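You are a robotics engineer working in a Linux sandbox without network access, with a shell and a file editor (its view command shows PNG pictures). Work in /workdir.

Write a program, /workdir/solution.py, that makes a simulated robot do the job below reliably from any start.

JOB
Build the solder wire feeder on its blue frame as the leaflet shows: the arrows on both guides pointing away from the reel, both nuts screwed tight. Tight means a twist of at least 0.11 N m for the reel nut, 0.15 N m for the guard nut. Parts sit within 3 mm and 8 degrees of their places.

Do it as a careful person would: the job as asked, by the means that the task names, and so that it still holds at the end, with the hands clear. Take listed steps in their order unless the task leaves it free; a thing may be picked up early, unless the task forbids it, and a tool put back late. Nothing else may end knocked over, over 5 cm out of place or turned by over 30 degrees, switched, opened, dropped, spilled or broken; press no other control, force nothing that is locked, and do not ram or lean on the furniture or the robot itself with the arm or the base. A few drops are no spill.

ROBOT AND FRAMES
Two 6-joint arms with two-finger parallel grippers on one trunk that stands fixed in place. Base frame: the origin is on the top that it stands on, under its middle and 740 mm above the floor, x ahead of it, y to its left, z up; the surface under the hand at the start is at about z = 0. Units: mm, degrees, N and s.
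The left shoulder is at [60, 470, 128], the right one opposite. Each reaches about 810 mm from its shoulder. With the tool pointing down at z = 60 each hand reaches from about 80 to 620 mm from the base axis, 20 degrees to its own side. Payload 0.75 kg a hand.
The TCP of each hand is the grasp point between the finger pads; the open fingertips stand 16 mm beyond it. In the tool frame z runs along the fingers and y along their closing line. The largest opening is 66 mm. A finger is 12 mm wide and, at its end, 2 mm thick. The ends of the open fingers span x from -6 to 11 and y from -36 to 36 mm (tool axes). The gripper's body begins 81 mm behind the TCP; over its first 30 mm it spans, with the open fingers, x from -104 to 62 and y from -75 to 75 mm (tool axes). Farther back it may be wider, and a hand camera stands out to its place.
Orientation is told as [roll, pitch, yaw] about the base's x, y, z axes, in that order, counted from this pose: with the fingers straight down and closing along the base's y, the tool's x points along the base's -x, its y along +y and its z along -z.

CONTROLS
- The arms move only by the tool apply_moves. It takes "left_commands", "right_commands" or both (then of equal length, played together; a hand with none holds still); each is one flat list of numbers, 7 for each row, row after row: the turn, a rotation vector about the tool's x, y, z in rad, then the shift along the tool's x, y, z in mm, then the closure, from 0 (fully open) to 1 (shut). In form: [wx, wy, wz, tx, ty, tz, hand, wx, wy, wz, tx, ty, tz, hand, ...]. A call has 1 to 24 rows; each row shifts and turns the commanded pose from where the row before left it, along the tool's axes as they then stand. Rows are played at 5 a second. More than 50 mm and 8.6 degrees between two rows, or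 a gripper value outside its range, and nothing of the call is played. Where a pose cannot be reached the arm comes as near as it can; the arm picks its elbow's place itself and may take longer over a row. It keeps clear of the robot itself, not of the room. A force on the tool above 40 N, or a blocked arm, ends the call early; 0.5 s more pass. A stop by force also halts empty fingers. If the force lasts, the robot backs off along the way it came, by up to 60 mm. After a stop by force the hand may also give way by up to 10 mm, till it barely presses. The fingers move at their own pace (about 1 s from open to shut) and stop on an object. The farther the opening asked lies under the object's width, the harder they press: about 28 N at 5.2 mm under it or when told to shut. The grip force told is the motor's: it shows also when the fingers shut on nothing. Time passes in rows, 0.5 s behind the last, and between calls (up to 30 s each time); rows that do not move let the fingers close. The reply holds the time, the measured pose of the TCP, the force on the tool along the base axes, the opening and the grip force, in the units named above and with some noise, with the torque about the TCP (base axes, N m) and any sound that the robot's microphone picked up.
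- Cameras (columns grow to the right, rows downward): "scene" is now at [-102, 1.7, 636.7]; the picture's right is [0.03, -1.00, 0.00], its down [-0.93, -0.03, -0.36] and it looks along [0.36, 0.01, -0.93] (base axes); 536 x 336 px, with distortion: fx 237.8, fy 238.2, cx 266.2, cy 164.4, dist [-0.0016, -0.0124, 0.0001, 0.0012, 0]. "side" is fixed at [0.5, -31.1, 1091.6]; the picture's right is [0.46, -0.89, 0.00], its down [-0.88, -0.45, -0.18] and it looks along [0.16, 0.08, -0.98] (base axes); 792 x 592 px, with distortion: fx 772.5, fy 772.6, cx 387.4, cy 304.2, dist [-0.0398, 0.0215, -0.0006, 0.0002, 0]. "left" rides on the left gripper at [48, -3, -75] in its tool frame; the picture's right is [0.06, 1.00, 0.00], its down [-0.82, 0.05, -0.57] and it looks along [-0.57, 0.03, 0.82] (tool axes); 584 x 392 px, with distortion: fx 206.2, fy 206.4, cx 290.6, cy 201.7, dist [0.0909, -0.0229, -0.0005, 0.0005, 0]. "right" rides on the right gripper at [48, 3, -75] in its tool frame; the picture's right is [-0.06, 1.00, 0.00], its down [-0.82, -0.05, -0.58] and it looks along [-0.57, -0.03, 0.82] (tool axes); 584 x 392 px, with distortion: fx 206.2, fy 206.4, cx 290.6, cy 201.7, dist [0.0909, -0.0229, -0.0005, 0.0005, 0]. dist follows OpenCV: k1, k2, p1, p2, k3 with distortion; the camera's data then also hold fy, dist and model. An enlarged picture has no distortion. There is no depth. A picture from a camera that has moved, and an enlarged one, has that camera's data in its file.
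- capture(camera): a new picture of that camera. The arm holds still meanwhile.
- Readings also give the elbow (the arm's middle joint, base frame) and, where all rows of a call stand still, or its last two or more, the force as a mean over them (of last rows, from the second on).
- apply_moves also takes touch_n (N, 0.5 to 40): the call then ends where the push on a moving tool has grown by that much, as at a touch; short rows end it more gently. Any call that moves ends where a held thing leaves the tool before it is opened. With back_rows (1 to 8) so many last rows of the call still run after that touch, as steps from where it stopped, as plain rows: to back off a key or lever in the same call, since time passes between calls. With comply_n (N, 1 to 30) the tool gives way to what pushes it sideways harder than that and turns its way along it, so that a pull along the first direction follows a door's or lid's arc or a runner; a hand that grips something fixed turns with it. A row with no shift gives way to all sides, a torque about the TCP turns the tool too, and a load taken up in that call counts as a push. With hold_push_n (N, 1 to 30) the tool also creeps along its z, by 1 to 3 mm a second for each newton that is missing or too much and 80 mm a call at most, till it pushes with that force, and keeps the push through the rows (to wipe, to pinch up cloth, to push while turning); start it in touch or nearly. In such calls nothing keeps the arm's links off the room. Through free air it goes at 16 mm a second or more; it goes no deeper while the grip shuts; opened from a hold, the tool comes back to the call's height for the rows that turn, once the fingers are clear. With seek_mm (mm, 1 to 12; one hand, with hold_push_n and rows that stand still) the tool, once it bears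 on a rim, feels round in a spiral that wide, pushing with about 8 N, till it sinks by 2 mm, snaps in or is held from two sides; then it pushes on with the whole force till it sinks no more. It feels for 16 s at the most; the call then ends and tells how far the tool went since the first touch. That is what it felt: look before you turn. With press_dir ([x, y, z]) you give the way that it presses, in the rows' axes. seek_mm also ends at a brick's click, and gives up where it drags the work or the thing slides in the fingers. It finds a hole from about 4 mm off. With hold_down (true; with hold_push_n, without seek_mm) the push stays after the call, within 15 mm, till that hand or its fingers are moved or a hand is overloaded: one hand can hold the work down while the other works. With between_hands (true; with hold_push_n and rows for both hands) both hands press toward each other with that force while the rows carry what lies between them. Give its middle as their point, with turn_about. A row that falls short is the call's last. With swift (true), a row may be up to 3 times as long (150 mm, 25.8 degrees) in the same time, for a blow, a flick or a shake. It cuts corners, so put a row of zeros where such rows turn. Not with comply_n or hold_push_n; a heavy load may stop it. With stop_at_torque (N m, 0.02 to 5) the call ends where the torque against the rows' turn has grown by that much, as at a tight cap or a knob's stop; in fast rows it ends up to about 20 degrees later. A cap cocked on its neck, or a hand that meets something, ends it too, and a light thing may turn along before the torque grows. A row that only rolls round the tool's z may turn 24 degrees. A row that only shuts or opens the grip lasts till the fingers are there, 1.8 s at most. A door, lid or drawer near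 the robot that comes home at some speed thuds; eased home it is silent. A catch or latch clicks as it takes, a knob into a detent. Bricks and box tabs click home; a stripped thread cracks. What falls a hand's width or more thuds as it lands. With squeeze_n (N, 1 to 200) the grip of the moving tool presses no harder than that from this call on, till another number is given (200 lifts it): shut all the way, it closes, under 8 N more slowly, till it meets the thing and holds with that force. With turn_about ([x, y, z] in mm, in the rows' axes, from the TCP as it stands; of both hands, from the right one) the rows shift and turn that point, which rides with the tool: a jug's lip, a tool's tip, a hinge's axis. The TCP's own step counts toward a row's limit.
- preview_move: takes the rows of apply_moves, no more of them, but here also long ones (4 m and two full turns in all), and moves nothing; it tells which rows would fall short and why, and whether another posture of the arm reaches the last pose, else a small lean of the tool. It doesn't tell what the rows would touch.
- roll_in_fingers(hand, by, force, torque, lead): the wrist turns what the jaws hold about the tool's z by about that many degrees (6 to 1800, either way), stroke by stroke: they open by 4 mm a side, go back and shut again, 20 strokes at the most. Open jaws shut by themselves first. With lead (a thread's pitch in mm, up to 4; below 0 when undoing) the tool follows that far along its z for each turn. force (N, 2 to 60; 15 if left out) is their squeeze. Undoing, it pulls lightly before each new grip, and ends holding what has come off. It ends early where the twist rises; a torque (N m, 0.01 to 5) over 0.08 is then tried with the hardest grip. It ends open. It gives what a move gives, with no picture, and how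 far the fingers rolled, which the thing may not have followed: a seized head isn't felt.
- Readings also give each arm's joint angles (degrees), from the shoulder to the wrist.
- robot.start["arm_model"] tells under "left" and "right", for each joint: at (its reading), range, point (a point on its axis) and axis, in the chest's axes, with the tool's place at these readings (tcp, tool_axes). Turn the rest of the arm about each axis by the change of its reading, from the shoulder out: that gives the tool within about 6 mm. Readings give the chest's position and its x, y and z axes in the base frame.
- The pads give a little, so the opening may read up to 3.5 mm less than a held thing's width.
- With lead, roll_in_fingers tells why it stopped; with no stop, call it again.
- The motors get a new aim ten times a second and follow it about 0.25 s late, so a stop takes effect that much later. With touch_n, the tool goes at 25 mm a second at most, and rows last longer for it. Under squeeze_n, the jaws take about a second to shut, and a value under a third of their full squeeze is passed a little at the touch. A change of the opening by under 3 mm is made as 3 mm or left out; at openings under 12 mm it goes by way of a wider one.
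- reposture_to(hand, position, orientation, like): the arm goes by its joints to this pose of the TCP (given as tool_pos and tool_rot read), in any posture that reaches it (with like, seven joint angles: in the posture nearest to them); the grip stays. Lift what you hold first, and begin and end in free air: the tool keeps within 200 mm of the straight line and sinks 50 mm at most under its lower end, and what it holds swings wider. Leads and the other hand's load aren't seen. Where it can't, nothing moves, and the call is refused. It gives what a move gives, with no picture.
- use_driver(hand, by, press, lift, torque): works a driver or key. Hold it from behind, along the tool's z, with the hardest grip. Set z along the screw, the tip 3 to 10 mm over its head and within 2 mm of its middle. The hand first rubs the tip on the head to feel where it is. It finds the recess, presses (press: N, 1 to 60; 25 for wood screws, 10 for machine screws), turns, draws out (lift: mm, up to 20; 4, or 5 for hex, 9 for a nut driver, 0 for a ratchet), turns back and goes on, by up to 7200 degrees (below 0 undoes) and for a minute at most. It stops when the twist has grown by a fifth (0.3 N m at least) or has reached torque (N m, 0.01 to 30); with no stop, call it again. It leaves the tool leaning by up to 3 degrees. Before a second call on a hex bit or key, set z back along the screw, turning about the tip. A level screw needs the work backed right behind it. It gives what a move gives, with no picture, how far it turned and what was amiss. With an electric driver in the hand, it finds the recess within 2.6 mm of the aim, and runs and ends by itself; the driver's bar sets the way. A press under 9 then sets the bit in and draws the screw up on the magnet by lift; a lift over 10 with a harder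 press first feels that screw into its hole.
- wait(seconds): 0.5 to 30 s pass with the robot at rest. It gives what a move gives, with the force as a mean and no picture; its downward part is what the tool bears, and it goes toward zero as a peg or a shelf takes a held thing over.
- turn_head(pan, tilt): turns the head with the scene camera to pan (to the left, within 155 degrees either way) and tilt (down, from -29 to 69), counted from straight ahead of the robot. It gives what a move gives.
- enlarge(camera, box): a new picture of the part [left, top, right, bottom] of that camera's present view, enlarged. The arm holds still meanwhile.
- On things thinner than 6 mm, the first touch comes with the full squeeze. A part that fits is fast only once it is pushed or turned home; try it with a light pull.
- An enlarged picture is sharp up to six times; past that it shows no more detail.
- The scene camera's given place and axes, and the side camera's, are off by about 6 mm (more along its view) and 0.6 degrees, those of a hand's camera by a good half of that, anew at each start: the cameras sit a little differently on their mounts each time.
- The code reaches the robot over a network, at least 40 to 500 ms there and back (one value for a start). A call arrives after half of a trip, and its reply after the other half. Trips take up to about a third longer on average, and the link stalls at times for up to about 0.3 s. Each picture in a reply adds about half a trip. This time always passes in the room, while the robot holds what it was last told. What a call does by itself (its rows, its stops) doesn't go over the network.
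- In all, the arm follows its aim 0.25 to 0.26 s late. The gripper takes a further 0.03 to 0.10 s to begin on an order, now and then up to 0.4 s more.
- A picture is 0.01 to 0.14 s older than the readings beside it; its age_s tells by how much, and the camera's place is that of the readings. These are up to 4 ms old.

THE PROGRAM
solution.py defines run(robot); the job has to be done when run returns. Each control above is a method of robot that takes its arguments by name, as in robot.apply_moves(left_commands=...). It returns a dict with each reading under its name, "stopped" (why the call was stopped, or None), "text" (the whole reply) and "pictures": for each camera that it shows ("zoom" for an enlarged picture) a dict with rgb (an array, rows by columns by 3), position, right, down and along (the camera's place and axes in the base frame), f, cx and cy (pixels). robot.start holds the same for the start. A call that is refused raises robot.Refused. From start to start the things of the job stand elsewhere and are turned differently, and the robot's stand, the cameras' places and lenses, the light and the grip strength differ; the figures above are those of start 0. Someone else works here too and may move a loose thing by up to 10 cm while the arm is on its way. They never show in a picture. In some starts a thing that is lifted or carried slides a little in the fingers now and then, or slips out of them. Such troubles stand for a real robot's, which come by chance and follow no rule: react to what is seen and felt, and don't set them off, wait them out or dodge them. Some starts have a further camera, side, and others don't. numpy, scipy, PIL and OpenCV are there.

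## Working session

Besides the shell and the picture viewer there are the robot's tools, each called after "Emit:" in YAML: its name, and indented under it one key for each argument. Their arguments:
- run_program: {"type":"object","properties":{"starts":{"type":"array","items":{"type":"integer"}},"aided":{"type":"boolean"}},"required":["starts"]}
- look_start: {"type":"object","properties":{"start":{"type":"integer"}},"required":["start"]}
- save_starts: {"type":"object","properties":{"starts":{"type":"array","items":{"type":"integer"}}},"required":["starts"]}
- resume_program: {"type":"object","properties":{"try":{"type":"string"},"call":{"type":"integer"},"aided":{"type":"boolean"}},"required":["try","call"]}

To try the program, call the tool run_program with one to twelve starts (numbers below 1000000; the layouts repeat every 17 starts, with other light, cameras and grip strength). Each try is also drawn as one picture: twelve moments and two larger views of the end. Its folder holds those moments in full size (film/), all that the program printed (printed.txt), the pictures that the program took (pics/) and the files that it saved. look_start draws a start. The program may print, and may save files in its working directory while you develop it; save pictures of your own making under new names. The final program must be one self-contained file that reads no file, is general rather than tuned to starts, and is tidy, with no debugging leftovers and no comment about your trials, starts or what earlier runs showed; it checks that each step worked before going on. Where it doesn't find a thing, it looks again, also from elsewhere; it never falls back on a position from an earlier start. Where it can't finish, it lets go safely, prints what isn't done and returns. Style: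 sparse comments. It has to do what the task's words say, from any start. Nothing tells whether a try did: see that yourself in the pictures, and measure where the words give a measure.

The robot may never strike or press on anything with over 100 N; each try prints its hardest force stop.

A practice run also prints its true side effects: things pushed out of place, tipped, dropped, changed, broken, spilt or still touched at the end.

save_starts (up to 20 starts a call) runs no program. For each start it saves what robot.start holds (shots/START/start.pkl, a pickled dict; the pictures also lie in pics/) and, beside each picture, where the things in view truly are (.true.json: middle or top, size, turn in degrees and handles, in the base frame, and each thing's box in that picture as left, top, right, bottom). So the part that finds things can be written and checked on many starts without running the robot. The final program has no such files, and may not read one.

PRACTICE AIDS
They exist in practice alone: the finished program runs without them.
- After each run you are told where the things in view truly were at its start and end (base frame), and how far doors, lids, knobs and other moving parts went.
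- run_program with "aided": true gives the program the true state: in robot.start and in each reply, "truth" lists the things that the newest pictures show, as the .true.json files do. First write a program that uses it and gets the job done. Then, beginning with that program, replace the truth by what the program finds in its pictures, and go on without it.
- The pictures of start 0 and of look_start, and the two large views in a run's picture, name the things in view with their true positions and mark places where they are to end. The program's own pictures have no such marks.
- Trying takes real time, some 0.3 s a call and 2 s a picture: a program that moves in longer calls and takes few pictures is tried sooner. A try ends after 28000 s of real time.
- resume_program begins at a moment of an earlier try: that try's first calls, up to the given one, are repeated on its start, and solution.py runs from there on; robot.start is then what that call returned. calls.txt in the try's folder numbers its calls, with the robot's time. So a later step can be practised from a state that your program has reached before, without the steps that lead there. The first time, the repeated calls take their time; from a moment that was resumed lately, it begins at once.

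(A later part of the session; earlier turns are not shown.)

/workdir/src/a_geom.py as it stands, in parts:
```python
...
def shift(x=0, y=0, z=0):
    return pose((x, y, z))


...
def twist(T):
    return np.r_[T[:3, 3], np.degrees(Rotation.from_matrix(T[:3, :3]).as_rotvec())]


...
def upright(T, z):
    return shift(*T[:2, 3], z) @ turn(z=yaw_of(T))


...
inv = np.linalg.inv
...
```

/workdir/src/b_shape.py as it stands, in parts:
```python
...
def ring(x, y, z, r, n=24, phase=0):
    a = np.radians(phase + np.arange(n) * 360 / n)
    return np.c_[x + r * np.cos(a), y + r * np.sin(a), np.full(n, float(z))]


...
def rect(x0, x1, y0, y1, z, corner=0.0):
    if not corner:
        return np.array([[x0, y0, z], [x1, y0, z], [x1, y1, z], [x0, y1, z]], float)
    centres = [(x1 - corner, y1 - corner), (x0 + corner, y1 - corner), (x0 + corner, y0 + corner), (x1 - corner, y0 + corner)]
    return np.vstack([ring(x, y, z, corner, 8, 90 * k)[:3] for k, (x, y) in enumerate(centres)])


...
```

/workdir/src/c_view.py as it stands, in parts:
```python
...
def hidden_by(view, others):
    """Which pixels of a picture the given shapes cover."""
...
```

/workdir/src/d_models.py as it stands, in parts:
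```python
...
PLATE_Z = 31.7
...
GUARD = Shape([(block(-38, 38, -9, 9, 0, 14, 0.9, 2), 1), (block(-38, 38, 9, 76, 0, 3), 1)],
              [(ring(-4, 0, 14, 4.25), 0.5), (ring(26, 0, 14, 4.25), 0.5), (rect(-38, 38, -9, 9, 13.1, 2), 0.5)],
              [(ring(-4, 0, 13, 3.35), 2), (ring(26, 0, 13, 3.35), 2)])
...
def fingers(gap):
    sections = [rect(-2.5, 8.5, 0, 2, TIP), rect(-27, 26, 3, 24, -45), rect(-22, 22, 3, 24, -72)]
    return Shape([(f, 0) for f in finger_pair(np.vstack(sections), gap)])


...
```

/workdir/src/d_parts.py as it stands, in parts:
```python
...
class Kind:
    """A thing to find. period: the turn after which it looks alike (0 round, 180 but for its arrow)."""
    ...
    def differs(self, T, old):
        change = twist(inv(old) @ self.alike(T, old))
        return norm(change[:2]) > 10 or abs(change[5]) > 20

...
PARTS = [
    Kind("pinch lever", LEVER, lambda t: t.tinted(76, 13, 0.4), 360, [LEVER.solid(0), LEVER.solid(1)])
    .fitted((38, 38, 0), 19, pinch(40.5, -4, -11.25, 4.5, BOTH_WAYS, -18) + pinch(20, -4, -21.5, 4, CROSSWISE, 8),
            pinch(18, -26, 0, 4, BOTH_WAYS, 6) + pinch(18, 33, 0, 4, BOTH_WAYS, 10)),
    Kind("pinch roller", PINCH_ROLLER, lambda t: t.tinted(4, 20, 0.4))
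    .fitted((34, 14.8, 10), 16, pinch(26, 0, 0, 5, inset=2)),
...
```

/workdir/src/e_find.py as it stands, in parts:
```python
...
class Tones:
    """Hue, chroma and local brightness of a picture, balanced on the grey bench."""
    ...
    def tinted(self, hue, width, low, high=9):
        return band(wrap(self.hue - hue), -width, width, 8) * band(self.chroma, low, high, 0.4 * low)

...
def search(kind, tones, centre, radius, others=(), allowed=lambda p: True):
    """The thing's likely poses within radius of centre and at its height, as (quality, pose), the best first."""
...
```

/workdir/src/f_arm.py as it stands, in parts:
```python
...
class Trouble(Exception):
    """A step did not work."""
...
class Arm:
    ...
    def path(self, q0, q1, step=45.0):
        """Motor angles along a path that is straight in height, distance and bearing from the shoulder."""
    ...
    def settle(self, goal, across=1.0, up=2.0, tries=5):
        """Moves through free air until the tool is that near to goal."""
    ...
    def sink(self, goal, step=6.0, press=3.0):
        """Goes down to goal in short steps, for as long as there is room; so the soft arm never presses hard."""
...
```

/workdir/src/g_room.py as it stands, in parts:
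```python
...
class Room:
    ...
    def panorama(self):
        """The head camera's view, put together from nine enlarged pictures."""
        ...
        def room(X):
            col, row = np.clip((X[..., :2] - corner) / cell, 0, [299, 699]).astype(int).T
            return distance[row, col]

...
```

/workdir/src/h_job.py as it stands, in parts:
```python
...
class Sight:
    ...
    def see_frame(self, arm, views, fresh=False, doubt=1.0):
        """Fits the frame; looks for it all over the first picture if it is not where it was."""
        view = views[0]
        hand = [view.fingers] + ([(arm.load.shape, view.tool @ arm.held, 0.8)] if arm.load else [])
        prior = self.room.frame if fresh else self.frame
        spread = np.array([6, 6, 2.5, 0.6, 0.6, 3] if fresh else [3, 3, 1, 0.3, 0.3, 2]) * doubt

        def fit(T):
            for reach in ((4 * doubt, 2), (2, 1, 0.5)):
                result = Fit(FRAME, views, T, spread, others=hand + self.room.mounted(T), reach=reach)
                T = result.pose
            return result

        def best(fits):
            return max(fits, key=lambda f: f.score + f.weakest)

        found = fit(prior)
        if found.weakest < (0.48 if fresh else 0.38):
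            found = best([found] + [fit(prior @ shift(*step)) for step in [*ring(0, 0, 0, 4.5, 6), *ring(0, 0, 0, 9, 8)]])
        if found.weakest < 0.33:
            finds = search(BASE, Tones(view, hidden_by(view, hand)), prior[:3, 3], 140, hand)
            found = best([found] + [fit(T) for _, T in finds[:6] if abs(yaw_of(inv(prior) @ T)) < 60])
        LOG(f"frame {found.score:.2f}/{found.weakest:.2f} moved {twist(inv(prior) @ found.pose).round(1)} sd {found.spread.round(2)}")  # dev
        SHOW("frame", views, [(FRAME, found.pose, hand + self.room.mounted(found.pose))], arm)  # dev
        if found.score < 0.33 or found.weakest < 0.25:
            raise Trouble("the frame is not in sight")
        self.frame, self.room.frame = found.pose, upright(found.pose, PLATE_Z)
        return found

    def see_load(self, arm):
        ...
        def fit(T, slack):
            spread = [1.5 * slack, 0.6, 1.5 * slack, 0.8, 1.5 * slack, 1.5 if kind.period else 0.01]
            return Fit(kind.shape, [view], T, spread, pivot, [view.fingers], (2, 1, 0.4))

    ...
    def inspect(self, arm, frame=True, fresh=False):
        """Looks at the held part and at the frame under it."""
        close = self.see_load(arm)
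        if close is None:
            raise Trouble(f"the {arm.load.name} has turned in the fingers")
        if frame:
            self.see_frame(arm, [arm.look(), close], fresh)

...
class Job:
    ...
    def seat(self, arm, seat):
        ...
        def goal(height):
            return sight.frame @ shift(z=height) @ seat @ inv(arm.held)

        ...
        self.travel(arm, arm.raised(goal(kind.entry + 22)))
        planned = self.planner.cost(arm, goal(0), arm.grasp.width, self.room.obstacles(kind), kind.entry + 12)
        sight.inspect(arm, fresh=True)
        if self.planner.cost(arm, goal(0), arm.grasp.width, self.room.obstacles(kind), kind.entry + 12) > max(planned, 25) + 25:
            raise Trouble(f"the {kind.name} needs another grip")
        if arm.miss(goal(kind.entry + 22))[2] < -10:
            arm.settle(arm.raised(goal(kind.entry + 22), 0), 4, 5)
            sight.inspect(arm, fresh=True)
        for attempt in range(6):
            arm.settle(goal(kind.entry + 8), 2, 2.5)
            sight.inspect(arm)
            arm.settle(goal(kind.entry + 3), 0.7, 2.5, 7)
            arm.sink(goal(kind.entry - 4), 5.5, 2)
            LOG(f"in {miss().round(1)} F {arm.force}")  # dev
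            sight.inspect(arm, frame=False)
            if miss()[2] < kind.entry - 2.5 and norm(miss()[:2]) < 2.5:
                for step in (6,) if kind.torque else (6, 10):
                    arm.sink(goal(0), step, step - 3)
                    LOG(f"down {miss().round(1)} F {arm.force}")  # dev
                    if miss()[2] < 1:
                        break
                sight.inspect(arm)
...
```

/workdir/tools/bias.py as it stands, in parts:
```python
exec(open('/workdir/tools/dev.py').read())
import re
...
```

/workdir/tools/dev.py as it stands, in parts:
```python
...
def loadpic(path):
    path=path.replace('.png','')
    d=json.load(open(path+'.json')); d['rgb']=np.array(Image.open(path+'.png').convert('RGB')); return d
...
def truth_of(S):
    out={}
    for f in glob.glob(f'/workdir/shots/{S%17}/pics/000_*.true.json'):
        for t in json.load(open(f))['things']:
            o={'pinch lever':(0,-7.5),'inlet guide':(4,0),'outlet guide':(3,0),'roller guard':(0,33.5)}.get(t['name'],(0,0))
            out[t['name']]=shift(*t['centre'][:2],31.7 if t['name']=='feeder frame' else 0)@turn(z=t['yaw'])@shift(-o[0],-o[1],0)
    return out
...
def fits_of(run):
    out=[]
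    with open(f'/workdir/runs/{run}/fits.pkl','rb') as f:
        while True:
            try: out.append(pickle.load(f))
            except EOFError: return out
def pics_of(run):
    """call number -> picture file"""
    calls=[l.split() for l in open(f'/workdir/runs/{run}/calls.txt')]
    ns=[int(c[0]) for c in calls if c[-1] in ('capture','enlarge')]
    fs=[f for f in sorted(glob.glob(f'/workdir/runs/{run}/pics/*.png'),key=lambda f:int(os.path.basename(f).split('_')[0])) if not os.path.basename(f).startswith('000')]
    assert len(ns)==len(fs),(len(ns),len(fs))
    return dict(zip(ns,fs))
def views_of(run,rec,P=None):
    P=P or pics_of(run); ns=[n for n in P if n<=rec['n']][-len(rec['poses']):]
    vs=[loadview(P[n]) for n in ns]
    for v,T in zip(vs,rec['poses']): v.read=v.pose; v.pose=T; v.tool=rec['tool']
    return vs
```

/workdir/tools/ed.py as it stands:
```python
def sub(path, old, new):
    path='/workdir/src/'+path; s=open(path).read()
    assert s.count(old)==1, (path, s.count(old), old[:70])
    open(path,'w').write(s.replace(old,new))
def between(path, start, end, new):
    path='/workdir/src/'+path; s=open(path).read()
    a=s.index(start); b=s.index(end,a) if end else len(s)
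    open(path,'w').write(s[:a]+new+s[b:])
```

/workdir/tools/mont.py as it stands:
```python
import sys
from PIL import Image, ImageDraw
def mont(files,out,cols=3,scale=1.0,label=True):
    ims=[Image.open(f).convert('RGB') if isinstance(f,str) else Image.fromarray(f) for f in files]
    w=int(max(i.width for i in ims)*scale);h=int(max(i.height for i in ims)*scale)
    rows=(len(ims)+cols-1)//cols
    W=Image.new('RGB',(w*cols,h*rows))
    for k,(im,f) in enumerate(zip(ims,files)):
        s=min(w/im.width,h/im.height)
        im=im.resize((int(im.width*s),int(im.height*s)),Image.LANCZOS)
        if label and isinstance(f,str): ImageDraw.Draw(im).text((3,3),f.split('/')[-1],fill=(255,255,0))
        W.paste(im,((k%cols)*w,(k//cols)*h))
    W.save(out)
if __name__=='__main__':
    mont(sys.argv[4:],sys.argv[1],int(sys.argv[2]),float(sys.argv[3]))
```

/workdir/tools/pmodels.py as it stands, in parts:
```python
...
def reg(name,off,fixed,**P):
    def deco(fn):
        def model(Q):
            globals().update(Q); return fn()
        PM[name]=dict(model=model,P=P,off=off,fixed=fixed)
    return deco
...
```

```bash
cd /workdir; cat tools/devhooks.py; cat exp/slip1.py; nproc; free -g | head -2; for r in 027_start46 027_start47 023_start0 023_start12 022_start0 022_start12; do echo == $r; grep -n -B6 -A10 LOST runs/$r/log.txt | cut -c1-150 | head -60; done
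```

```text
_STATE = dict(n=0, t=0.0, pic=0, file=None)
def LOG(*a):
    if _STATE['file'] is None:
        _STATE['file'] = open('log.txt', 'w'); np.set_printoptions(suppress=True, linewidth=250)
    print(f"[{_STATE['n']:3d} {_STATE['t']:4.0f}]", *a, file=_STATE['file'], flush=True)
def SHOW(tag, views, items, arm=None, kind=None):
    import pickle
    _STATE['pic'] += 1
    out = []
    for view in views:
        im = view.rgb.astype(np.uint8).copy()
        for shape, T, others in items:
            t = Trace(shape, T, view, others, spacing=5.0)
            for (u, v), s in zip(t.uv, t.solid):
                cv2.circle(im, (int(u * 16), int(v * 16)), 10, (0, 255, 0) if s >= 0 else (255, 0, 255), -1, cv2.LINE_AA, 4)
        out.append(im)
    out = [cv2.resize(o, out[0].shape[1::-1]) for o in out]
    cv2.imwrite(f"v{_STATE['n']:03d}_{tag}.jpg", np.hstack(out)[..., ::-1])
    with open('fits.pkl', 'ab') as f:
        pickle.dump(dict(n=_STATE['n'], tag=tag, poses=[v.pose for v in views], f=[v.f[0] for v in views], tool=getattr(views[0], 'tool', None), T=[i[1] for i in items], gap=arm and arm.gap, hand=arm and arm.hand, kind=kind and kind.name), f)
class TAP:
    def __init__(s, robot): s._r = robot; s.start = robot.start; s.Refused = robot.Refused
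    def __getattr__(s, name):
        def call(**k):
            _STATE['n'] += 1
            if _STATE['n'] > 1700: raise s.Refused('out of practice time')
            r = getattr(s._r, name)(**k); _STATE['t'] = r.get('time_s', _STATE['t'])
            if 'left_finger_gap' in r: _STATE['gap'] = (r['left_finger_gap'], r['right_finger_gap'])
            return r
        return call

def run(robot):
    robot = TAP(robot)
    H = "left"
    def truth(tag, r):
        c = robot.capture(camera=H)
        LOG(tag, r[H + "_tool_pos"], r[H + "_finger_gap"], r[H + "_finger_force"], r[H + "_contact_force"], (r["stopped"] or "")[:60], [(t["centre"], t["yaw"], t["tilt"]) for t in c["truth"] if t["name"] == "pinch lever"])
    for k in range(3):
        truth("wait", robot.wait(seconds=3))
    truth("up", robot.apply_moves(left_commands=[0, 0, 0, 0, 0, -36, 1.0] * 3))
    for k in range(6):
        truth("side", robot.apply_moves(left_commands=[0, 0, 0, 0, 45 * (-1) ** k, 0, 1.0] * 2))
    for k in range(4):
        truth("turn", robot.apply_moves(left_commands=[0, 0, 0.13 * (-1) ** k, 0, 0, 0, 1.0] * 8))
    for k in range(4):
        truth("fwd", robot.apply_moves(left_commands=[0, 0, 0, 45 * (-1) ** k, 0, 0, 1.0] * 2))
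2
               total        used        free      shared  buff/cache   available
Mem:               3           0           3           0           0           3
== 027_start46
42-[ 80  151]   centre 0 [ 0.9 -0.2 -4.6  0.4  0.5 -0.1] F [ 0.  -0.9  1.8] z 22.0
43-[ 81  152]   centre 1 [ 0.5  0.5 -0.2  0.1  0.1  0.1] F [0.1 0.6 1.5] z 17.6
44-[ 82  154] gripped gap 39.5 of 40.5, [-0.7  0.3  3.7]
45-[ 83  155]   settle 1 [ 1.2 -0.6 -0.1  0.2  0.4 -0.1] F [-0.7  0.5 -3.1] z 37.2
46-[ 84  155] held 0.48 moved [ 0.8 -0.  -1.9  1.2  0.4  0.1] sd [0.04 0.04 0.11 0.28 0.14 0.06] gap 39.5
47-[ 85  163] STOP stopped in row 22 (left hand): the held thing left the tool; the commanded pose is now the measured one [ 2.2 -4.4  9.3  0.7  1.1 -
48:[ 85  163] LOST [252.  99. 149.] 0.0
49-[ 85  163] TROUBLE the pinch lever slipped out of the fingers
50-[ 87  168] parked left jump [-1.3 -3.3  0.1 -3.5  4.2 -0.7] drift [-0.8 -0.8 -0.2] bias [ 1.1 -0.1 -0.7 -0.9  0.   0.8]
51-[ 98  170] unseen ['pinch lever']
52-[100  170] plan left g0 cost 11.1 q6 [150, -28] 
53-[102  190] spot []
54-[102  190] TROUBLE the pinch lever is not where it was
55-[104  196] parked left jump [ 1.6 -0.  -1.4 -1.8  3.9  0. ] drift [-0.8 -0.8 -0.3] bias [ 0.1  0.  -0.6 -0.2  0.1 -0. ]
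56-[115  197] unseen ['pinch lever']
57-[118  219] frame 0.56/0.46 moved [-4.8  1.2 -0.1 -0.1 -0.   0.2] sd [0.03 0.03 0.11 0.07 0.07 0.03]
58-[118  219] check pinch lever 0.13 [-0.9 -0.   2.3 -0.9 -2.1 -0.9] sd [0.1  0.14 0.45 0.54 0.63 0.1 ] arrow 0.00
== 027_start47
41-[ 79  126]   centre 0 [ 0.7 -0.9 -5.6  0.1 -0.1 -0.1] F [1.  0.8 1.9] z 25.4
42-[ 80  126]   centre 1 [ 0.2 -0.6  1.   0.1 -0.  -0.1] F [1.3 0.4 1.7] z 18.8
43-[ 81  128] gripped gap 39.7 of 40.5, [-1.1 -0.2  3. ]
44-[ 82  129]   settle 1 [ 0.2  0.8  0.6 -0.2  0.2  0.4] F [-1.2 -0.6 -3.3] z 37.7
45-[ 83  129] held 0.45 moved [ 0.  -0.1 -1.4  2.9  0.3 -0. ] sd [0.04 0.04 0.12 0.28 0.14 0.06] gap 39.7
46-[ 84  134] STOP stopped in row 10 (left hand): the held thing left the tool; the commanded pose is now the measured one [-121.5  217.   119.    -2.
47:[ 84  134] LOST [377. 321.  57.] 0.0
48-[ 84  134] TROUBLE the pinch lever slipped out of the fingers
49-[ 86  138] parked left jump [ 0.7 -1.2  0.4  2.2  2.1  2.6] drift [-0.3 -1.  -0.5] bias [ 0.3  0.4 -0.7 -0.3  0.3  0. ]
50-[ 97  139] survey pinch lever 1.07 [383. 370.   0.] 92
51-[ 97  139] unseen []
52-[ 99  139] plan left g0 cost 19.1 q6 [111, 64] 
53-[101  158] spot [(1.0, array([-16.,  -2.,  -3.]))]
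54-[102  160]   settle 1 [ 1.3 -0.8 -0.5 -0.5 -0.3 -0.2] F [ 0.7 -0.3  2.2] z 74.7
55-[103  160] refine 0.49 moved [-0.1 -1.   2.  -0.2 -0.1  0.1] z -0.8 sd [0.05 0.06 0.16 0.27 0.18 0.06] arrow 0.00
56-[104  162]   settle 1 [-0.1 -0.8  2.1  0.1 -0.3 -0. ] F [ 1.1 -0.3  1.4] z 46.1
57-[105  162] refine 0.47 moved [ 0.3  0.1 -0.3 -0.1 -0.3 -0.2] z -1.1 sd [0.05 0.05 0.15 0.27 0.18 0.06] arrow 0.00
== 023_start0
277-[333  372]   centre 1 [-0.2 -0.   0.   0.1  0.3 -0.3] F [ 0.4 -0.6  2. ] z 18.3
278-[334  373] gripped gap 24.7 of 26, [ 1.4 -2.7  6.7]
279-[335  374]   settle 1 [-0.1 -0.2  5.5 -0.2  0.5 -0. ] F [-0.7  0.8 -3.3] z 30.6
280-[336  375]   settle 2 [ 0.1 -0.1  0.6 -0.1  0.2 -0. ] F [ 3.3 -7.  -1.4] z 35.5
281-[337  375] held 0.57 moved [-0.6 -0.  -2.3 -0.2  0.1 -0. ] sd [0.14 0.08 0.21 0.48 0.39 0.85] gap 24.7
282-[338  377] STOP stopped in row 5 (left hand): the held thing left the tool; the commanded pose is now the measured one [-82.3  46.3  20.9  -2.7   
283:[338  377] LOST [242.  19. 149.] 0.0
284-[338  377] TROUBLE the drive roller slipped out of the fingers
285-[340  382] parked left jump [ 4.  -1.1 -3.2  0.6  3.5  0.3] drift [-0.7  0.8 -0.5] bias [ 0.7 -0.2 -1.1 -0.8  0.8  0.8]
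286-[351  384] survey drive roller 1.05 [316.  59.   0.] -5
287-[351  384] unseen []
288-[353  384] plan left g2 cost 14.2 q6 [-25, -92] 
289-[355  399] spot [(0.89, array([-10.,  -0.,  -4.]))]
290-[356  401]   settle 1 [-0.   0.7  0.8 -0.4  0.4  0. ] F [-0.1 -1.3  2.1] z 62.0
291-[357  401] refine 0.51 moved [ 0.7  1.6  0.2 -0.1  0.2 -7.2] z -3.9 sd [0.09 0.07 0.24 0.22 0.23 1.04] arrow 0.00
292-[358  403]   settle 1 [-1.2  0.1  0.7 -0.   0.  -0.2] F [-1.2  0.2  2.7] z 34.4
293-[359  403] refine 0.55 moved [ 0.2 -0.1  0.9  0.1  0.3 -0.7] z -3.0 sd [0.07 0.07 0.17 0.21 0.22 0.91] arrow 0.00
== 023_start12
289-[421  466]   centre 0 [ 0.9 -0.2 -2.6 -0.2 -0.2  0.2] F [-3.1 -2.9  1.4] z 25.5
290-[422  467]   centre 1 [-0.7 -0.2 -0.3  0.1 -0.2  0.2] F [ 0.  -0.7  1.3] z 23.2
291-[423  468] gripped gap 17.4 of 18, [ 0.8 -0.3  5.2]
292-[424  469]   settle 1 [ 0.4  0.3  0.5  0.  -0.1 -0. ] F [ 1.4 -0.4 -3. ] z 42.4
293-[425  469] held 0.59 moved [-0.4  0.3 -0.3 -0.1 -0.5 -0.2] sd [0.05 0.03 0.13 0.1  0.15 0.05] gap 17.4
294-[426  470] STOP stopped in row 4 (right hand): the held thing left the tool; the commanded pose is now the measured one [ 196.3 -151.5    5.8   -0
295:[426  470] LOST [ 354. -239.  150.] 0.0
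296-[426  470] TROUBLE the roller guard slipped out of the fingers
297-[428  474] parked right jump [ 2.4 -0.2 -0.3  1.6  1.8 -0.9] drift [-0.6 -0.2  1. ] bias [ 0.9  0.1 -0.5 -0.1  0.3  0.9]
298-[439  475] survey roller guard 1.01 [ 344. -241.    0.] -111
299-[439  475] unseen []
300-[441  475] plan right g1 cost 22.0 q6 [-30, 1] to [331.  17.]
301-[443  488] spot [(1.06, array([ 8.,  5., -2.]))]
302-[444  490]   settle 1 [-0.5  2.1  0.6 -0.3  0.6  0.2] F [0.8 0.7 0.8] z 62.8
303-[445  490] refine 0.68 moved [ 0.3 -0.9  1.7 -0.3 -0.5  0.6] z 0.2 sd [0.04 0.04 0.13 0.1  0.11 0.04] arrow 0.00
304-[446  492]   settle 1 [-1.4 -0.4  2.6  0.2 -0.2  0.1] F [0.7 0.7 2. ] z 34.6
305-[447  493]   settle 2 [-0.1 -0.4  1.2 -0.   0.3 -0.5] F [-0.6 -0.4 -2.7] z 35.9
== 022_start0
== 022_start12
116-[179  211] gripped gap 24.6 of 26, [0.  0.5 5.2]
117-[180  211]   settle 1 [-0.5  0.4  3.1  0.1  0.3 -0. ] F [ 0.  -0.2 -3.4] z 35.0
118-[181  211] held 0.59 moved [-2.7 -0.2  2.6  0.6 -5.1  0.2] sd [0.13 0.06 0.23 0.39 0.35 0.88] gap 24.6
119-[183  216]   settle 1 [ 0.1 -0.8 -1.7  0.   0.1 -0.2] F [-0.7  0.6  1.4] z 64.4
120-[184  216] held 0.03 moved [ 0.3 -1.2 -0.8 -0.1 -0.3  0.3] sd [0.53 0.17 0.83 0.78 1.33 1.47] gap 21.8
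121-[185  218] STOP stopped in row 1 (righ he held thing left the tool; t .. the commanded pose is now the measured one [-0.5  1.4  0.4 -0.3  0.3 -0.3
122:[185  218] LOST [160. -48.  62.] 0.0
123-[185  218] TROUBLE the drive roller slipped out of the fingers
124-[187  223] parked right jump [ 1.3  0.3 -2.6  2.2  1.4 -0.9] drift [-0.7 -0.2  0.6] bias [ 1.1  0.1 -0.8 -1.1  0.2  0.9]
125-[198  224] survey drive roller 1.01 [ 195. -127.    0.] -7
126-[198  224] unseen []
127-[200  224] plan right g0 cost 21.6 q6 [16, -43] to [160. -50.]
128-[202  241] spot [(1.0, array([ 2.,  5., -4.]))]
129-[203  242]   settle 1 [-1.7  1.2  0.8  0.5  0.3 -0. ] F [-0.4  0.7  0.7] z 62.1
130-[204  242] refine 0.66 moved [ 0.1  0.6  1.7 -0.3  0.1 -4.6] z -2.4 sd [0.09 0.06 0.22 0.21 0.22 0.88] arrow 0.00
131-[205  244]   settle 1 [ 0.6  0.4  1.1 -0.1 -0.  -0.4] F [0.6 1.  2. ] z 35.5
132-[206  244] refine 0.66 moved [ 0.1 -0.2  0.7 -0.1  0.1 -0.1] z -1.7 sd [0.09 0.05 0.16 0.2  0.21 0.84] arrow 0.00
```

```bash
cd /workdir; cat > /tmp/e1.py <<'EOF'
import sys; sys.path.insert(0,'/workdir/tools')
from ed import *
sub('h_job.py','''        def best(fits):
            return max(fits, key=lambda f: f.score + f.weakest)

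        found = fit(prior)
''','''        def best(fits):
            return max(fits, key=lambda f: f.score + f.weakest + 0.06 * (f is first))

        found = first = fit(prior)
''')
sub('h_job.py','''        if found.score < 0.33 or found.weakest < 0.25:
            raise Trouble("the frame is not in sight")
        self.frame, self.room.frame = found.pose, upright(found.pose, PLATE_Z)
        return found
''','''        if found.score > 0.33 and found.weakest > (0.25 if fresh else 0.2):
            self.frame, self.room.frame = found.pose, upright(found.pose, PLATE_Z)
        elif fresh or found.score < 0.25:
            raise Trouble("the frame is not in sight")
        return found
''')
sub('h_job.py','''        for attempt in range(6):
            arm.settle(goal(kind.entry + 8), 2, 2.5)
            sight.inspect(arm)
            arm.settle(goal(kind.entry + 3), 0.7, 2.5, 7)
            arm.sink(goal(kind.entry - 4), 5.5, 2)
''','''        for attempt, aside in enumerate([np.zeros(3)] * 3 + [*ring(0, 0, 0, 1.2, 5)[[0, 2, 4, 1, 3]]]):
            arm.settle(goal(kind.entry + 8), 2, 2.5)
            sight.inspect(arm)
            arm.settle(shift(*aside) @ goal(kind.entry + 3), 0.7, 2.5, 7)
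            arm.sink(shift(*aside) @ goal(kind.entry - 5.5), 5.5, 2)
''')
EOF
python3 /tmp/e1.py; grep -h -B3 -A3 "spot \[" runs/027_start43/log.txt | grep -A6 -B6 "drive" | head -40; grep -n "spot\|TROUBLE" runs/027_*/log.txt runs/024_*/log.txt | grep -B1 TROUBLE | cut -c1-150
```

```text
[150  216]   settle 1 [ 0.2 -0.5  0.9  0.2 -0.3 -0. ] F [1.  0.2 1.8] z 37.8
--
[181  242] parked right jump [ 1.  -0.9 -0.8 -1.6 -1.3 -4.3] drift [0.5 0.3 0.4] bias [-0.4 -0.4 -0.5  0.1 -0.1 -0.1]
[192  243] unseen []
[194  243] plan right g1 cost 13.1 q6 [-1, -8] 
[196  257] spot [(0.94, array([-47., -45.,   3.]))]
[196  257] TROUBLE the drive roller lies otherwise than was thought
[198  261] parked right jump [-0.7 -1.2 -0.9 -1.7 -0.5 -4.5] drift [0.6 0.3 0.2] bias [-0.4 -0.  -0.5  0.1 -0.1 -0.1]
[209  262] unseen []
[211  262] plan right g0 cost 33.7 q6 [11, -43] to [ 350. -400.]
[213  276] spot [(0.92, array([53., 48., -2.]))]
[213  276] TROUBLE the drive roller lies otherwise than was thought
[215  279] parked right jump [-1.8  0.1 -3.  -1.6 -2.1 -4.5] drift [0.5 0.3 0.1] bias [-0.1 -0.6 -0.6  0.   0.1  0.1]
[226  280] unseen []
[228  280] plan right g1 cost 13.1 q6 [12, -8] 
[230  294] spot [(0.94, array([-0., -0., -1.]))]
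[231  296]   settle 1 [-0.1 -0.6 -1.2  0.2 -0.2  0.3] F [-0.2 -0.6  0.8] z 67.7
[232  296] refine 0.67 moved [ 0.4  1.1  0.6 -0.1  0.2  5.4] z 0.0 sd [0.07 0.06 0.2  0.22 0.22 0.87] arrow 0.00
runs/027_start34/log.txt:36:[ 75  124] spot [(1.06, array([-2., -2., -3.]))]
runs/027_start34/log.txt:41:[ 79  128] TROUBLE the pinch lever is not where it was
--
runs/027_start39/log.txt:37:[ 76  119] spot [(1.1, array([-4., -3., -3.]))]
runs/027_start39/log.txt:43:[ 81  124] TROUBLE the pinch lever is not where it was
--
runs/027_start43/log.txt:35:[ 74  124] spot [(1.1, array([-4., -4., -5.]))]
runs/027_start43/log.txt:38:[ 76  126] TROUBLE the pinch lever is not where it was
--
runs/027_start43/log.txt:122:[196  257] spot [(0.94, array([-47., -45.,   3.]))]
runs/027_start43/log.txt:123:[196  257] TROUBLE the drive roller lies otherwise than was thought
runs/027_start43/log.txt:127:[213  276] spot [(0.92, array([53., 48., -2.]))]
runs/027_start43/log.txt:128:[213  276] TROUBLE the drive roller lies otherwise than was thought
--
runs/027_start43/log.txt:553:[762  854] spot [(1.16, array([-10.,  -8.,  -6.]))]
runs/027_start43/log.txt:674:[883 1025] TROUBLE the reel nut is not where it was
--
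runs/027_start44/log.txt:154:[225  308] spot [(1.36, array([ 1., -5., -0.]))]
runs/027_start44/log.txt:173:[243  329] TROUBLE the frame is not in sight
runs/027_start44/log.txt:184:[269  368] spot [(1.38, array([-0.,  0.,  2.]))]
runs/027_start44/log.txt:203:[287  388] TROUBLE the frame is not in sight
runs/027_start44/log.txt:214:[313  426] spot [(1.37, array([-0.,  1.,  2.]))]
runs/027_start44/log.txt:233:[331  446] TROUBLE the frame is not in sight
runs/027_start44/log.txt:244:[357  485] spot [(1.38, array([-2.,  0.,  1.]))]
runs/027_start44/log.txt:264:[376  504] TROUBLE the frame is not in sight
--
runs/027_start45/log.txt:240:[332  399] spot [(0.64, array([-54.,  -1., -29.]))]
runs/027_start45/log.txt:241:[332  399] TROUBLE the roller guard is not where it was
--
runs/027_start45/log.txt:253:[362  440] spot [(0.85, array([75., 41.,  4.]))]
runs/027_start45/log.txt:254:[362  440] TROUBLE the roller guard lies otherwise than was thought
--
runs/027_start46/log.txt:35:[ 74  143] spot [(1.08, array([ 1., -3., -4.]))]
runs/027_start46/log.txt:49:[ 85  163] TROUBLE the pinch lever slipped out of the fingers
runs/027_start46/log.txt:53:[102  190] spot []
runs/027_start46/log.txt:54:[102  190] TROUBLE the pinch lever is not where it was
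--
runs/027_start46/log.txt:66:[132  242] spot [(0.76, array([-11.,  -3.,  28.]))]
runs/027_start46/log.txt:67:[132  242] TROUBLE the pinch lever lies otherwise than was thought
runs/027_start46/log.txt:71:[149  276] spot [(0.87, array([ 1.,  3., 28.]))]
runs/027_start46/log.txt:72:[149  276] TROUBLE the pinch lever lies otherwise than was thought
runs/027_start47/log.txt:35:[ 74  121] spot [(1.05, array([-16.,  -2.,  -3.]))]
runs/027_start47/log.txt:48:[ 84  134] TROUBLE the pinch lever slipped out of the fingers
--
runs/027_start49/log.txt:56:[109  182] spot [(1.06, array([ 4., -0., -3.]))]
runs/027_start49/log.txt:60:[112  185] TROUBLE the pinch lever is not where it was
--
runs/024_start2/log.txt:58:[113  158] spot [(1.12, array([ 1., -0., -3.]))]
runs/024_start2/log.txt:61:[115  160] TROUBLE the pinch lever is not where it was
--
runs/024_start6/log.txt:295:[432  539] spot [(0.41, array([19.,  0., -1.]))]
runs/024_start6/log.txt:296:[432  539] TROUBLE the roller guard is not where it was
--
runs/024_start8/log.txt:101:[164  210] spot [(1.01, array([ 7., -2., -2.]))]
runs/024_start8/log.txt:104:[166  212] TROUBLE the pinch roller is not where it was
--
runs/024_start9/log.txt:541:[712  956] spot [(1.13, array([-13.,  -4.,  -7.]))]
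runs/024_start9/log.txt:1906:[2086 2462] TROUBLE the reel nut does not get tight
runs/024_start9/log.txt:3453:[3660 4201] TROUBLE the reel nut does not get tight
runs/024_start9/log.txt:4703:[4918 5576] TROUBLE the reel nut does not get tight
```

```bash
cd /workdir; head -20 runs/027_start45/calls.txt; ls runs/027_start45/pics | head -30; ls runs/027_start45/pics | wc -l; du -sh runs; df -h /workdir | tail -1; cat > /tmp/r1.py <<'EOF'
exec(open('/workdir/tools/dev.py').read())
for run in ['027_start45','024_start6']:
    try:
        P=pics_of(run); print(run,len(P),list(P.items())[:12])
    except Exception as e: print(run,e)
EOF
python3 /tmp/r1.py
```

```text
1 1.3 s reposture_to
2 2.3 s reposture_to
3 5.8 s apply_moves
4 6.7 s reposture_to
5 7.9 s apply_moves
6 8.8 s reposture_to
7 10.1 s turn_head
8 10.2 s capture
9 10.4 s enlarge
10 10.7 s enlarge
11 10.9 s enlarge
12 11.1 s enlarge
13 11.3 s enlarge
14 11.6 s enlarge
15 11.8 s enlarge
16 12.0 s enlarge
17 12.3 s enlarge
18 33.4 s capture
19 38.2 s apply_moves
20 39.0 s apply_moves
000_left.json
000_left.png
000_right.json
000_right.png
000_scene.json
000_scene.png
000_side.json
000_side.png
009_scene.json
009_scene.png
010_zoom.json
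010_zoom.png
011_zoom.json
011_zoom.png
012_zoom.json
012_zoom.png
013_zoom.json
013_zoom.png
014_zoom.json
014_zoom.png
015_zoom.json
015_zoom.png
016_zoom.json
016_zoom.png
017_zoom.json
017_zoom.png
018_zoom.json
018_zoom.png
019_left.json
019_left.png
654
4.4G	runs
/dev/vda        252G  5.9G   76G   8% /
027_start45 323 [(8, '/workdir/runs/027_start45/pics/009_scene.png'), (9, '/workdir/runs/027_start45/pics/010_zoom.png'), (10, '/workdir/runs/027_start45/pics/011_zoom.png'), (11, '/workdir/runs/027_start45/pics/012_zoom.png'), (12, '/workdir/runs/027_start45/pics/013_zoom.png'), (13, '/workdir/runs/027_start45/pics/014_zoom.png'), (14, '/workdir/runs/027_start45/pics/015_zoom.png'), (15, '/workdir/runs/027_start45/pics/016_zoom.png'), (16, '/workdir/runs/027_start45/pics/017_zoom.png'), (17, '/workdir/runs/027_start45/pics/018_zoom.png'), (18, '/workdir/runs/027_start45/pics/019_left.png'), (21, '/workdir/runs/027_start45/pics/024_left.png')]
024_start6 387 [(8, '/workdir/runs/024_start6/pics/010_scene.png'), (9, '/workdir/runs/024_start6/pics/011_zoom.png'), (10, '/workdir/runs/024_start6/pics/012_zoom.png'), (11, '/workdir/runs/024_start6/pics/013_zoom.png'), (12, '/workdir/runs/024_start6/pics/014_zoom.png'), (13, '/workdir/runs/024_start6/pics/015_zoom.png'), (14, '/workdir/runs/024_start6/pics/016_zoom.png'), (15, '/workdir/runs/024_start6/pics/017_zoom.png'), (16, '/workdir/runs/024_start6/pics/018_zoom.png'), (17, '/workdir/runs/024_start6/pics/019_zoom.png'), (18, '/workdir/runs/024_start6/pics/020_left.png'), (21, '/workdir/runs/024_start6/pics/025_left.png')]
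```

```bash
cd /workdir; cat > /tmp/reg.py <<'EOF'
exec(open('/workdir/tools/dev.py').read())
RUNS=[os.path.basename(d) for p in ('023','024','027') for d in sorted(glob.glob(f'/workdir/runs/{p}_*'))]
class Replay:
    def __init__(s,files): s.files=list(files)
    def capture(s,camera): return {'pictures':{camera:loadpic(s.files.pop(0))}}
    def enlarge(s,camera,box): return {'pictures':{'zoom':loadpic(s.files.pop(0))}}
def pano(run,rec,P):
    ns=[n for n in P if n<=rec['n']][-10:]
    v=Room(Replay(P[n] for n in ns),[]).panorama(); v.pose=rec['poses'][0]; return v
def spots(name):
    for run in RUNS:
        try: P=pics_of(run)
        except AssertionError: continue
        recs=fits_of(run)
        for i,rec in enumerate(recs):
            if rec['tag']=='spot' and rec['kind']==name:
                nxt=recs[i+1] if i+1<len(recs) and recs[i+1]['tag']=='refine' else None
                v=views_of(run,rec,P)[0]; v.fingers=(fingers(round(rec['gap'])),rec['tool'],1.5)
                yield run,rec,v,(nxt['T'][0] if nxt else None)
EOF
cat > /tmp/r2.py <<'EOF'
exec(open('/tmp/reg.py').read())
old=PARTS[5]
new=Kind("roller guard", GUARD, lambda t: t.tinted(45, 22, 0.2, 1.0), 360,[rect(-38,38,9,76,3)])
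ims=[]
for run,rec,v,T in spots('roller guard'):
    S=int(run.split('start')[1]); tr=truth_of(S)['roller guard']
    ref=T if T is not None else tr
    cov=[v.fingers]; tones=Tones(v,hidden_by(v,cov)); out=[]
    for k in (old,new):
        fs=search(k,tones,ref[:3,3]*[1,1,0]+[5,-5,0],130,cov)
        out.append((round(fs[0][0],2),twist(inv(ref)@fs[0][1])[[0,1,2,5]].round(),round(next((q for q,P in fs if k.differs(P,fs[0][1])),0),2)) if fs else None)
    print(run,rec['n'],T is not None,*out,flush=True)
    ims.append(v.name+'.png')
mont('/tmp/m.png',4,0.6,ims[:16]) if False else None
print(' '.join(ims))
EOF
python3 /tmp/r2.py; cat tools/mont.py
```

```text
023_start0 593 True (1.13, array([ 1., -1., -1.,  0.]), 0.74) (1.15, array([ 1., -1., -1.,  0.]), 0.76)
023_start1 442 True (1.12, array([ 0.,  0., -1.,  0.]), 0.72) (1.15, array([ 0.,  0., -1.,  0.]), 0.74)
023_start12 415 True (1.03, array([-0.,  0., -1., -1.]), 0.67) (1.1, array([-0.,  0., -1., -1.]), 0.76)
023_start12 443 True (1.06, array([-0.,  1., -2., -1.]), 0.67) (1.12, array([-0.,  1., -2., -1.]), 0.77)
023_start12 479 True (1.0, array([ 0.,  0., -0., -0.]), 0.6) (1.08, array([ 0.,  0., -0., -0.]), 0.68)
023_start3 477 True (1.11, array([-1.,  1., -2., -0.]), 0.69) (1.16, array([-1.,  1., -2., -0.]), 0.75)
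024_start2 422 True (1.11, array([-0.,  0., -1.,  0.]), 0.73) (1.15, array([-0.,  0., -1.,  0.]), 0.77)
024_start6 432 False (0.78, array([-8.,  9., -2., -0.]), 0.49) (0.78, array([-8.,  9., -2.,  0.]), 0.54)
024_start6 458 False (0.86, array([-8.,  9., -2.,  0.]), 0.46) (0.87, array([-8.,  9., -2.,  0.]), 0.51)
024_start6 462 True (0.79, array([-0.,  1., -1., -1.]), 0.55) (0.8, array([-0.,  1., -1., -1.]), 0.5)
024_start6 497 True (0.93, array([-1.,  0., -1.,  0.]), 0.55) (0.9, array([-1.,  0., -1.,  0.]), 0.52)
024_start8 531 True (1.07, array([ 0.,  0., -1., -0.]), 0.7) (1.09, array([ 0.,  0., -1., -0.]), 0.72)
024_start8 568 True (1.1, array([ 0., -0., -1., -0.]), 0.7) (1.13, array([ 0., -0., -1., -0.]), 0.72)
024_start9 362 True (0.95, array([-1.,  0., -0.,  0.]), 0.62) (0.92, array([-1.,  0., -0.,  0.]), 0.59)
027_start34 407 True (1.13, array([ 1., -1., -0.,  0.]), 0.71) (1.17, array([ 1., -1., -0.,  0.]), 0.75)
027_start38 332 True (1.12, array([-0.,  0., -0., -0.]), 0.72) (1.15, array([-0.,  0., -0., -0.]), 0.76)
027_start39 505 True (1.03, array([-0.,  0., -2., -0.]), 0.63) (1.02, array([-0.,  0., -2., -0.]), 0.61)
027_start39 540 True (1.15, array([ 0., -0., -0.,  0.]), 0.72) (1.19, array([ 0., -0., -0.,  0.]), 0.76)
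027_start41 348 True (1.06, array([-1.,  1., -2., -0.]), 0.69) (1.09, array([-1.,  1., -2., -0.]), 0.73)
027_start43 424 True (1.08, array([ 0.,  1.,  0., -0.]), 0.64) (1.08, array([ 0.,  1.,  0., -0.]), 0.63)
027_start45 332 False (0.62, array([ 27.,  43., -28.,  90.]), 0.56) (0.96, array([-1., -7.,  2., -0.]), 0.65)
027_start45 358 False (1.12, array([ -1.,  79.,   1., 180.]), 0.7) (1.19, array([ -1.,  79.,   1., 180.]), 1.03)
027_start45 362 False (0.84, array([-1., -7.,  4., -0.]), 0.64) (0.9, array([-1., -7.,  4., -0.]), 0.7)
027_start45 379 True (1.02, array([ 1.,  0., -0.,  0.]), 0.63) (1.05, array([ 1.,  0., -0.,  0.]), 0.66)
027_start47 409 True (1.16, array([-0.,  1., -1., -0.]), 0.72) (1.2, array([-0.,  1., -1., -0.]), 0.8)
027_start48 343 True (1.13, array([ 1.,  0., -1., -0.]), 0.69) (1.17, array([ 1.,  0., -1., -0.]), 0.74)
027_start49 408 True (1.05, array([-1.,  0., -1., -0.]), 0.65) (1.04, array([-1.,  0., -1., -0.]), 0.65)
027_start50 398 True (0.92, array([ 0., -1., -0.,  0.]), 0.55) (0.9, array([ 0., -1., -0.,  0.]), 0.49)
027_start50 433 True (1.03, array([ 0., -0., -1.,  0.]), 0.64) (1.05, array([ 0., -0., -1.,  0.]), 0.67)
/workdir/runs/023_start0/pics/634_right.png.png /workdir/runs/023_start1/pics/482_right.png.png /workdir/runs/023_start12/pics/449_right.png.png /workdir/runs/023_start12/pics/478_right.png.png /workdir/runs/023_start12/pics/515_left.png.png /workdir/runs/023_start3/pics/512_right.png.png /workdir/runs/024_start2/pics/455_right.png.png /workdir/runs/024_start6/pics/469_right.png.png /workdir/runs/024_start6/pics/496_right.png.png /workdir/runs/024_start6/pics/500_right.png.png /workdir/runs/024_start6/pics/536_left.png.png /workdir/runs/024_start8/pics/568_right.png.png /workdir/runs/024_start8/pics/606_left.png.png /workdir/runs/024_start9/pics/397_right.png.png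 /workdir/runs/027_start34/pics/440_right.png.png /workdir/runs/027_start38/pics/366_right.png.png /workdir/runs/027_start39/pics/542_right.png.png /workdir/runs/027_start39/pics/578_left.png.png /workdir/runs/027_start41/pics/381_right.png.png /workdir/runs/027_start43/pics/459_right.png.png /workdir/runs/027_start45/pics/363_right.png.png /workdir/runs/027_start45/pics/390_right.png.png /workdir/runs/027_start45/pics/394_right.png.png /workdir/runs/027_start45/pics/411_right.png.png /workdir/runs/027_start47/pics/447_right.png.png /workdir/runs/027_start48/pics/378_right.png.png /workdir/runs/027_start49/pics/442_right.png.png /workdir/runs/027_start50/pics/435_right.png.png /workdir/runs/027_start50/pics/471_left.png.png
import sys
from PIL import Image, ImageDraw
def mont(files,out,cols=3,scale=1.0,label=True):
    ims=[Image.open(f).convert('RGB') if isinstance(f,str) else Image.fromarray(f) for f in files]
    w=int(max(i.width for i in ims)*scale);h=int(max(i.height for i in ims)*scale)
    rows=(len(ims)+cols-1)//cols
    W=Image.new('RGB',(w*cols,h*rows))
    for k,(im,f) in enumerate(zip(ims,files)):
        s=min(w/im.width,h/im.height)
        im=im.resize((int(im.width*s),int(im.height*s)),Image.LANCZOS)
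        if label and isinstance(f,str): ImageDraw.Draw(im).text((3,3),f.split('/')[-1],fill=(255,255,0))
        W.paste(im,((k%cols)*w,(k//cols)*h))
    W.save(out)
if __name__=='__main__':
    mont(sys.argv[4:],sys.argv[1],int(sys.argv[2]),float(sys.argv[3]))
```

```bash
cd /workdir; python3 tools/mont.py /tmp/m.png 2 1 runs/027_start45/pics/363_right.png runs/027_start45/v358_spot.jpg runs/024_start6/pics/469_right.png runs/027_start49/pics/442_right.png
```

```text
(no output)
```

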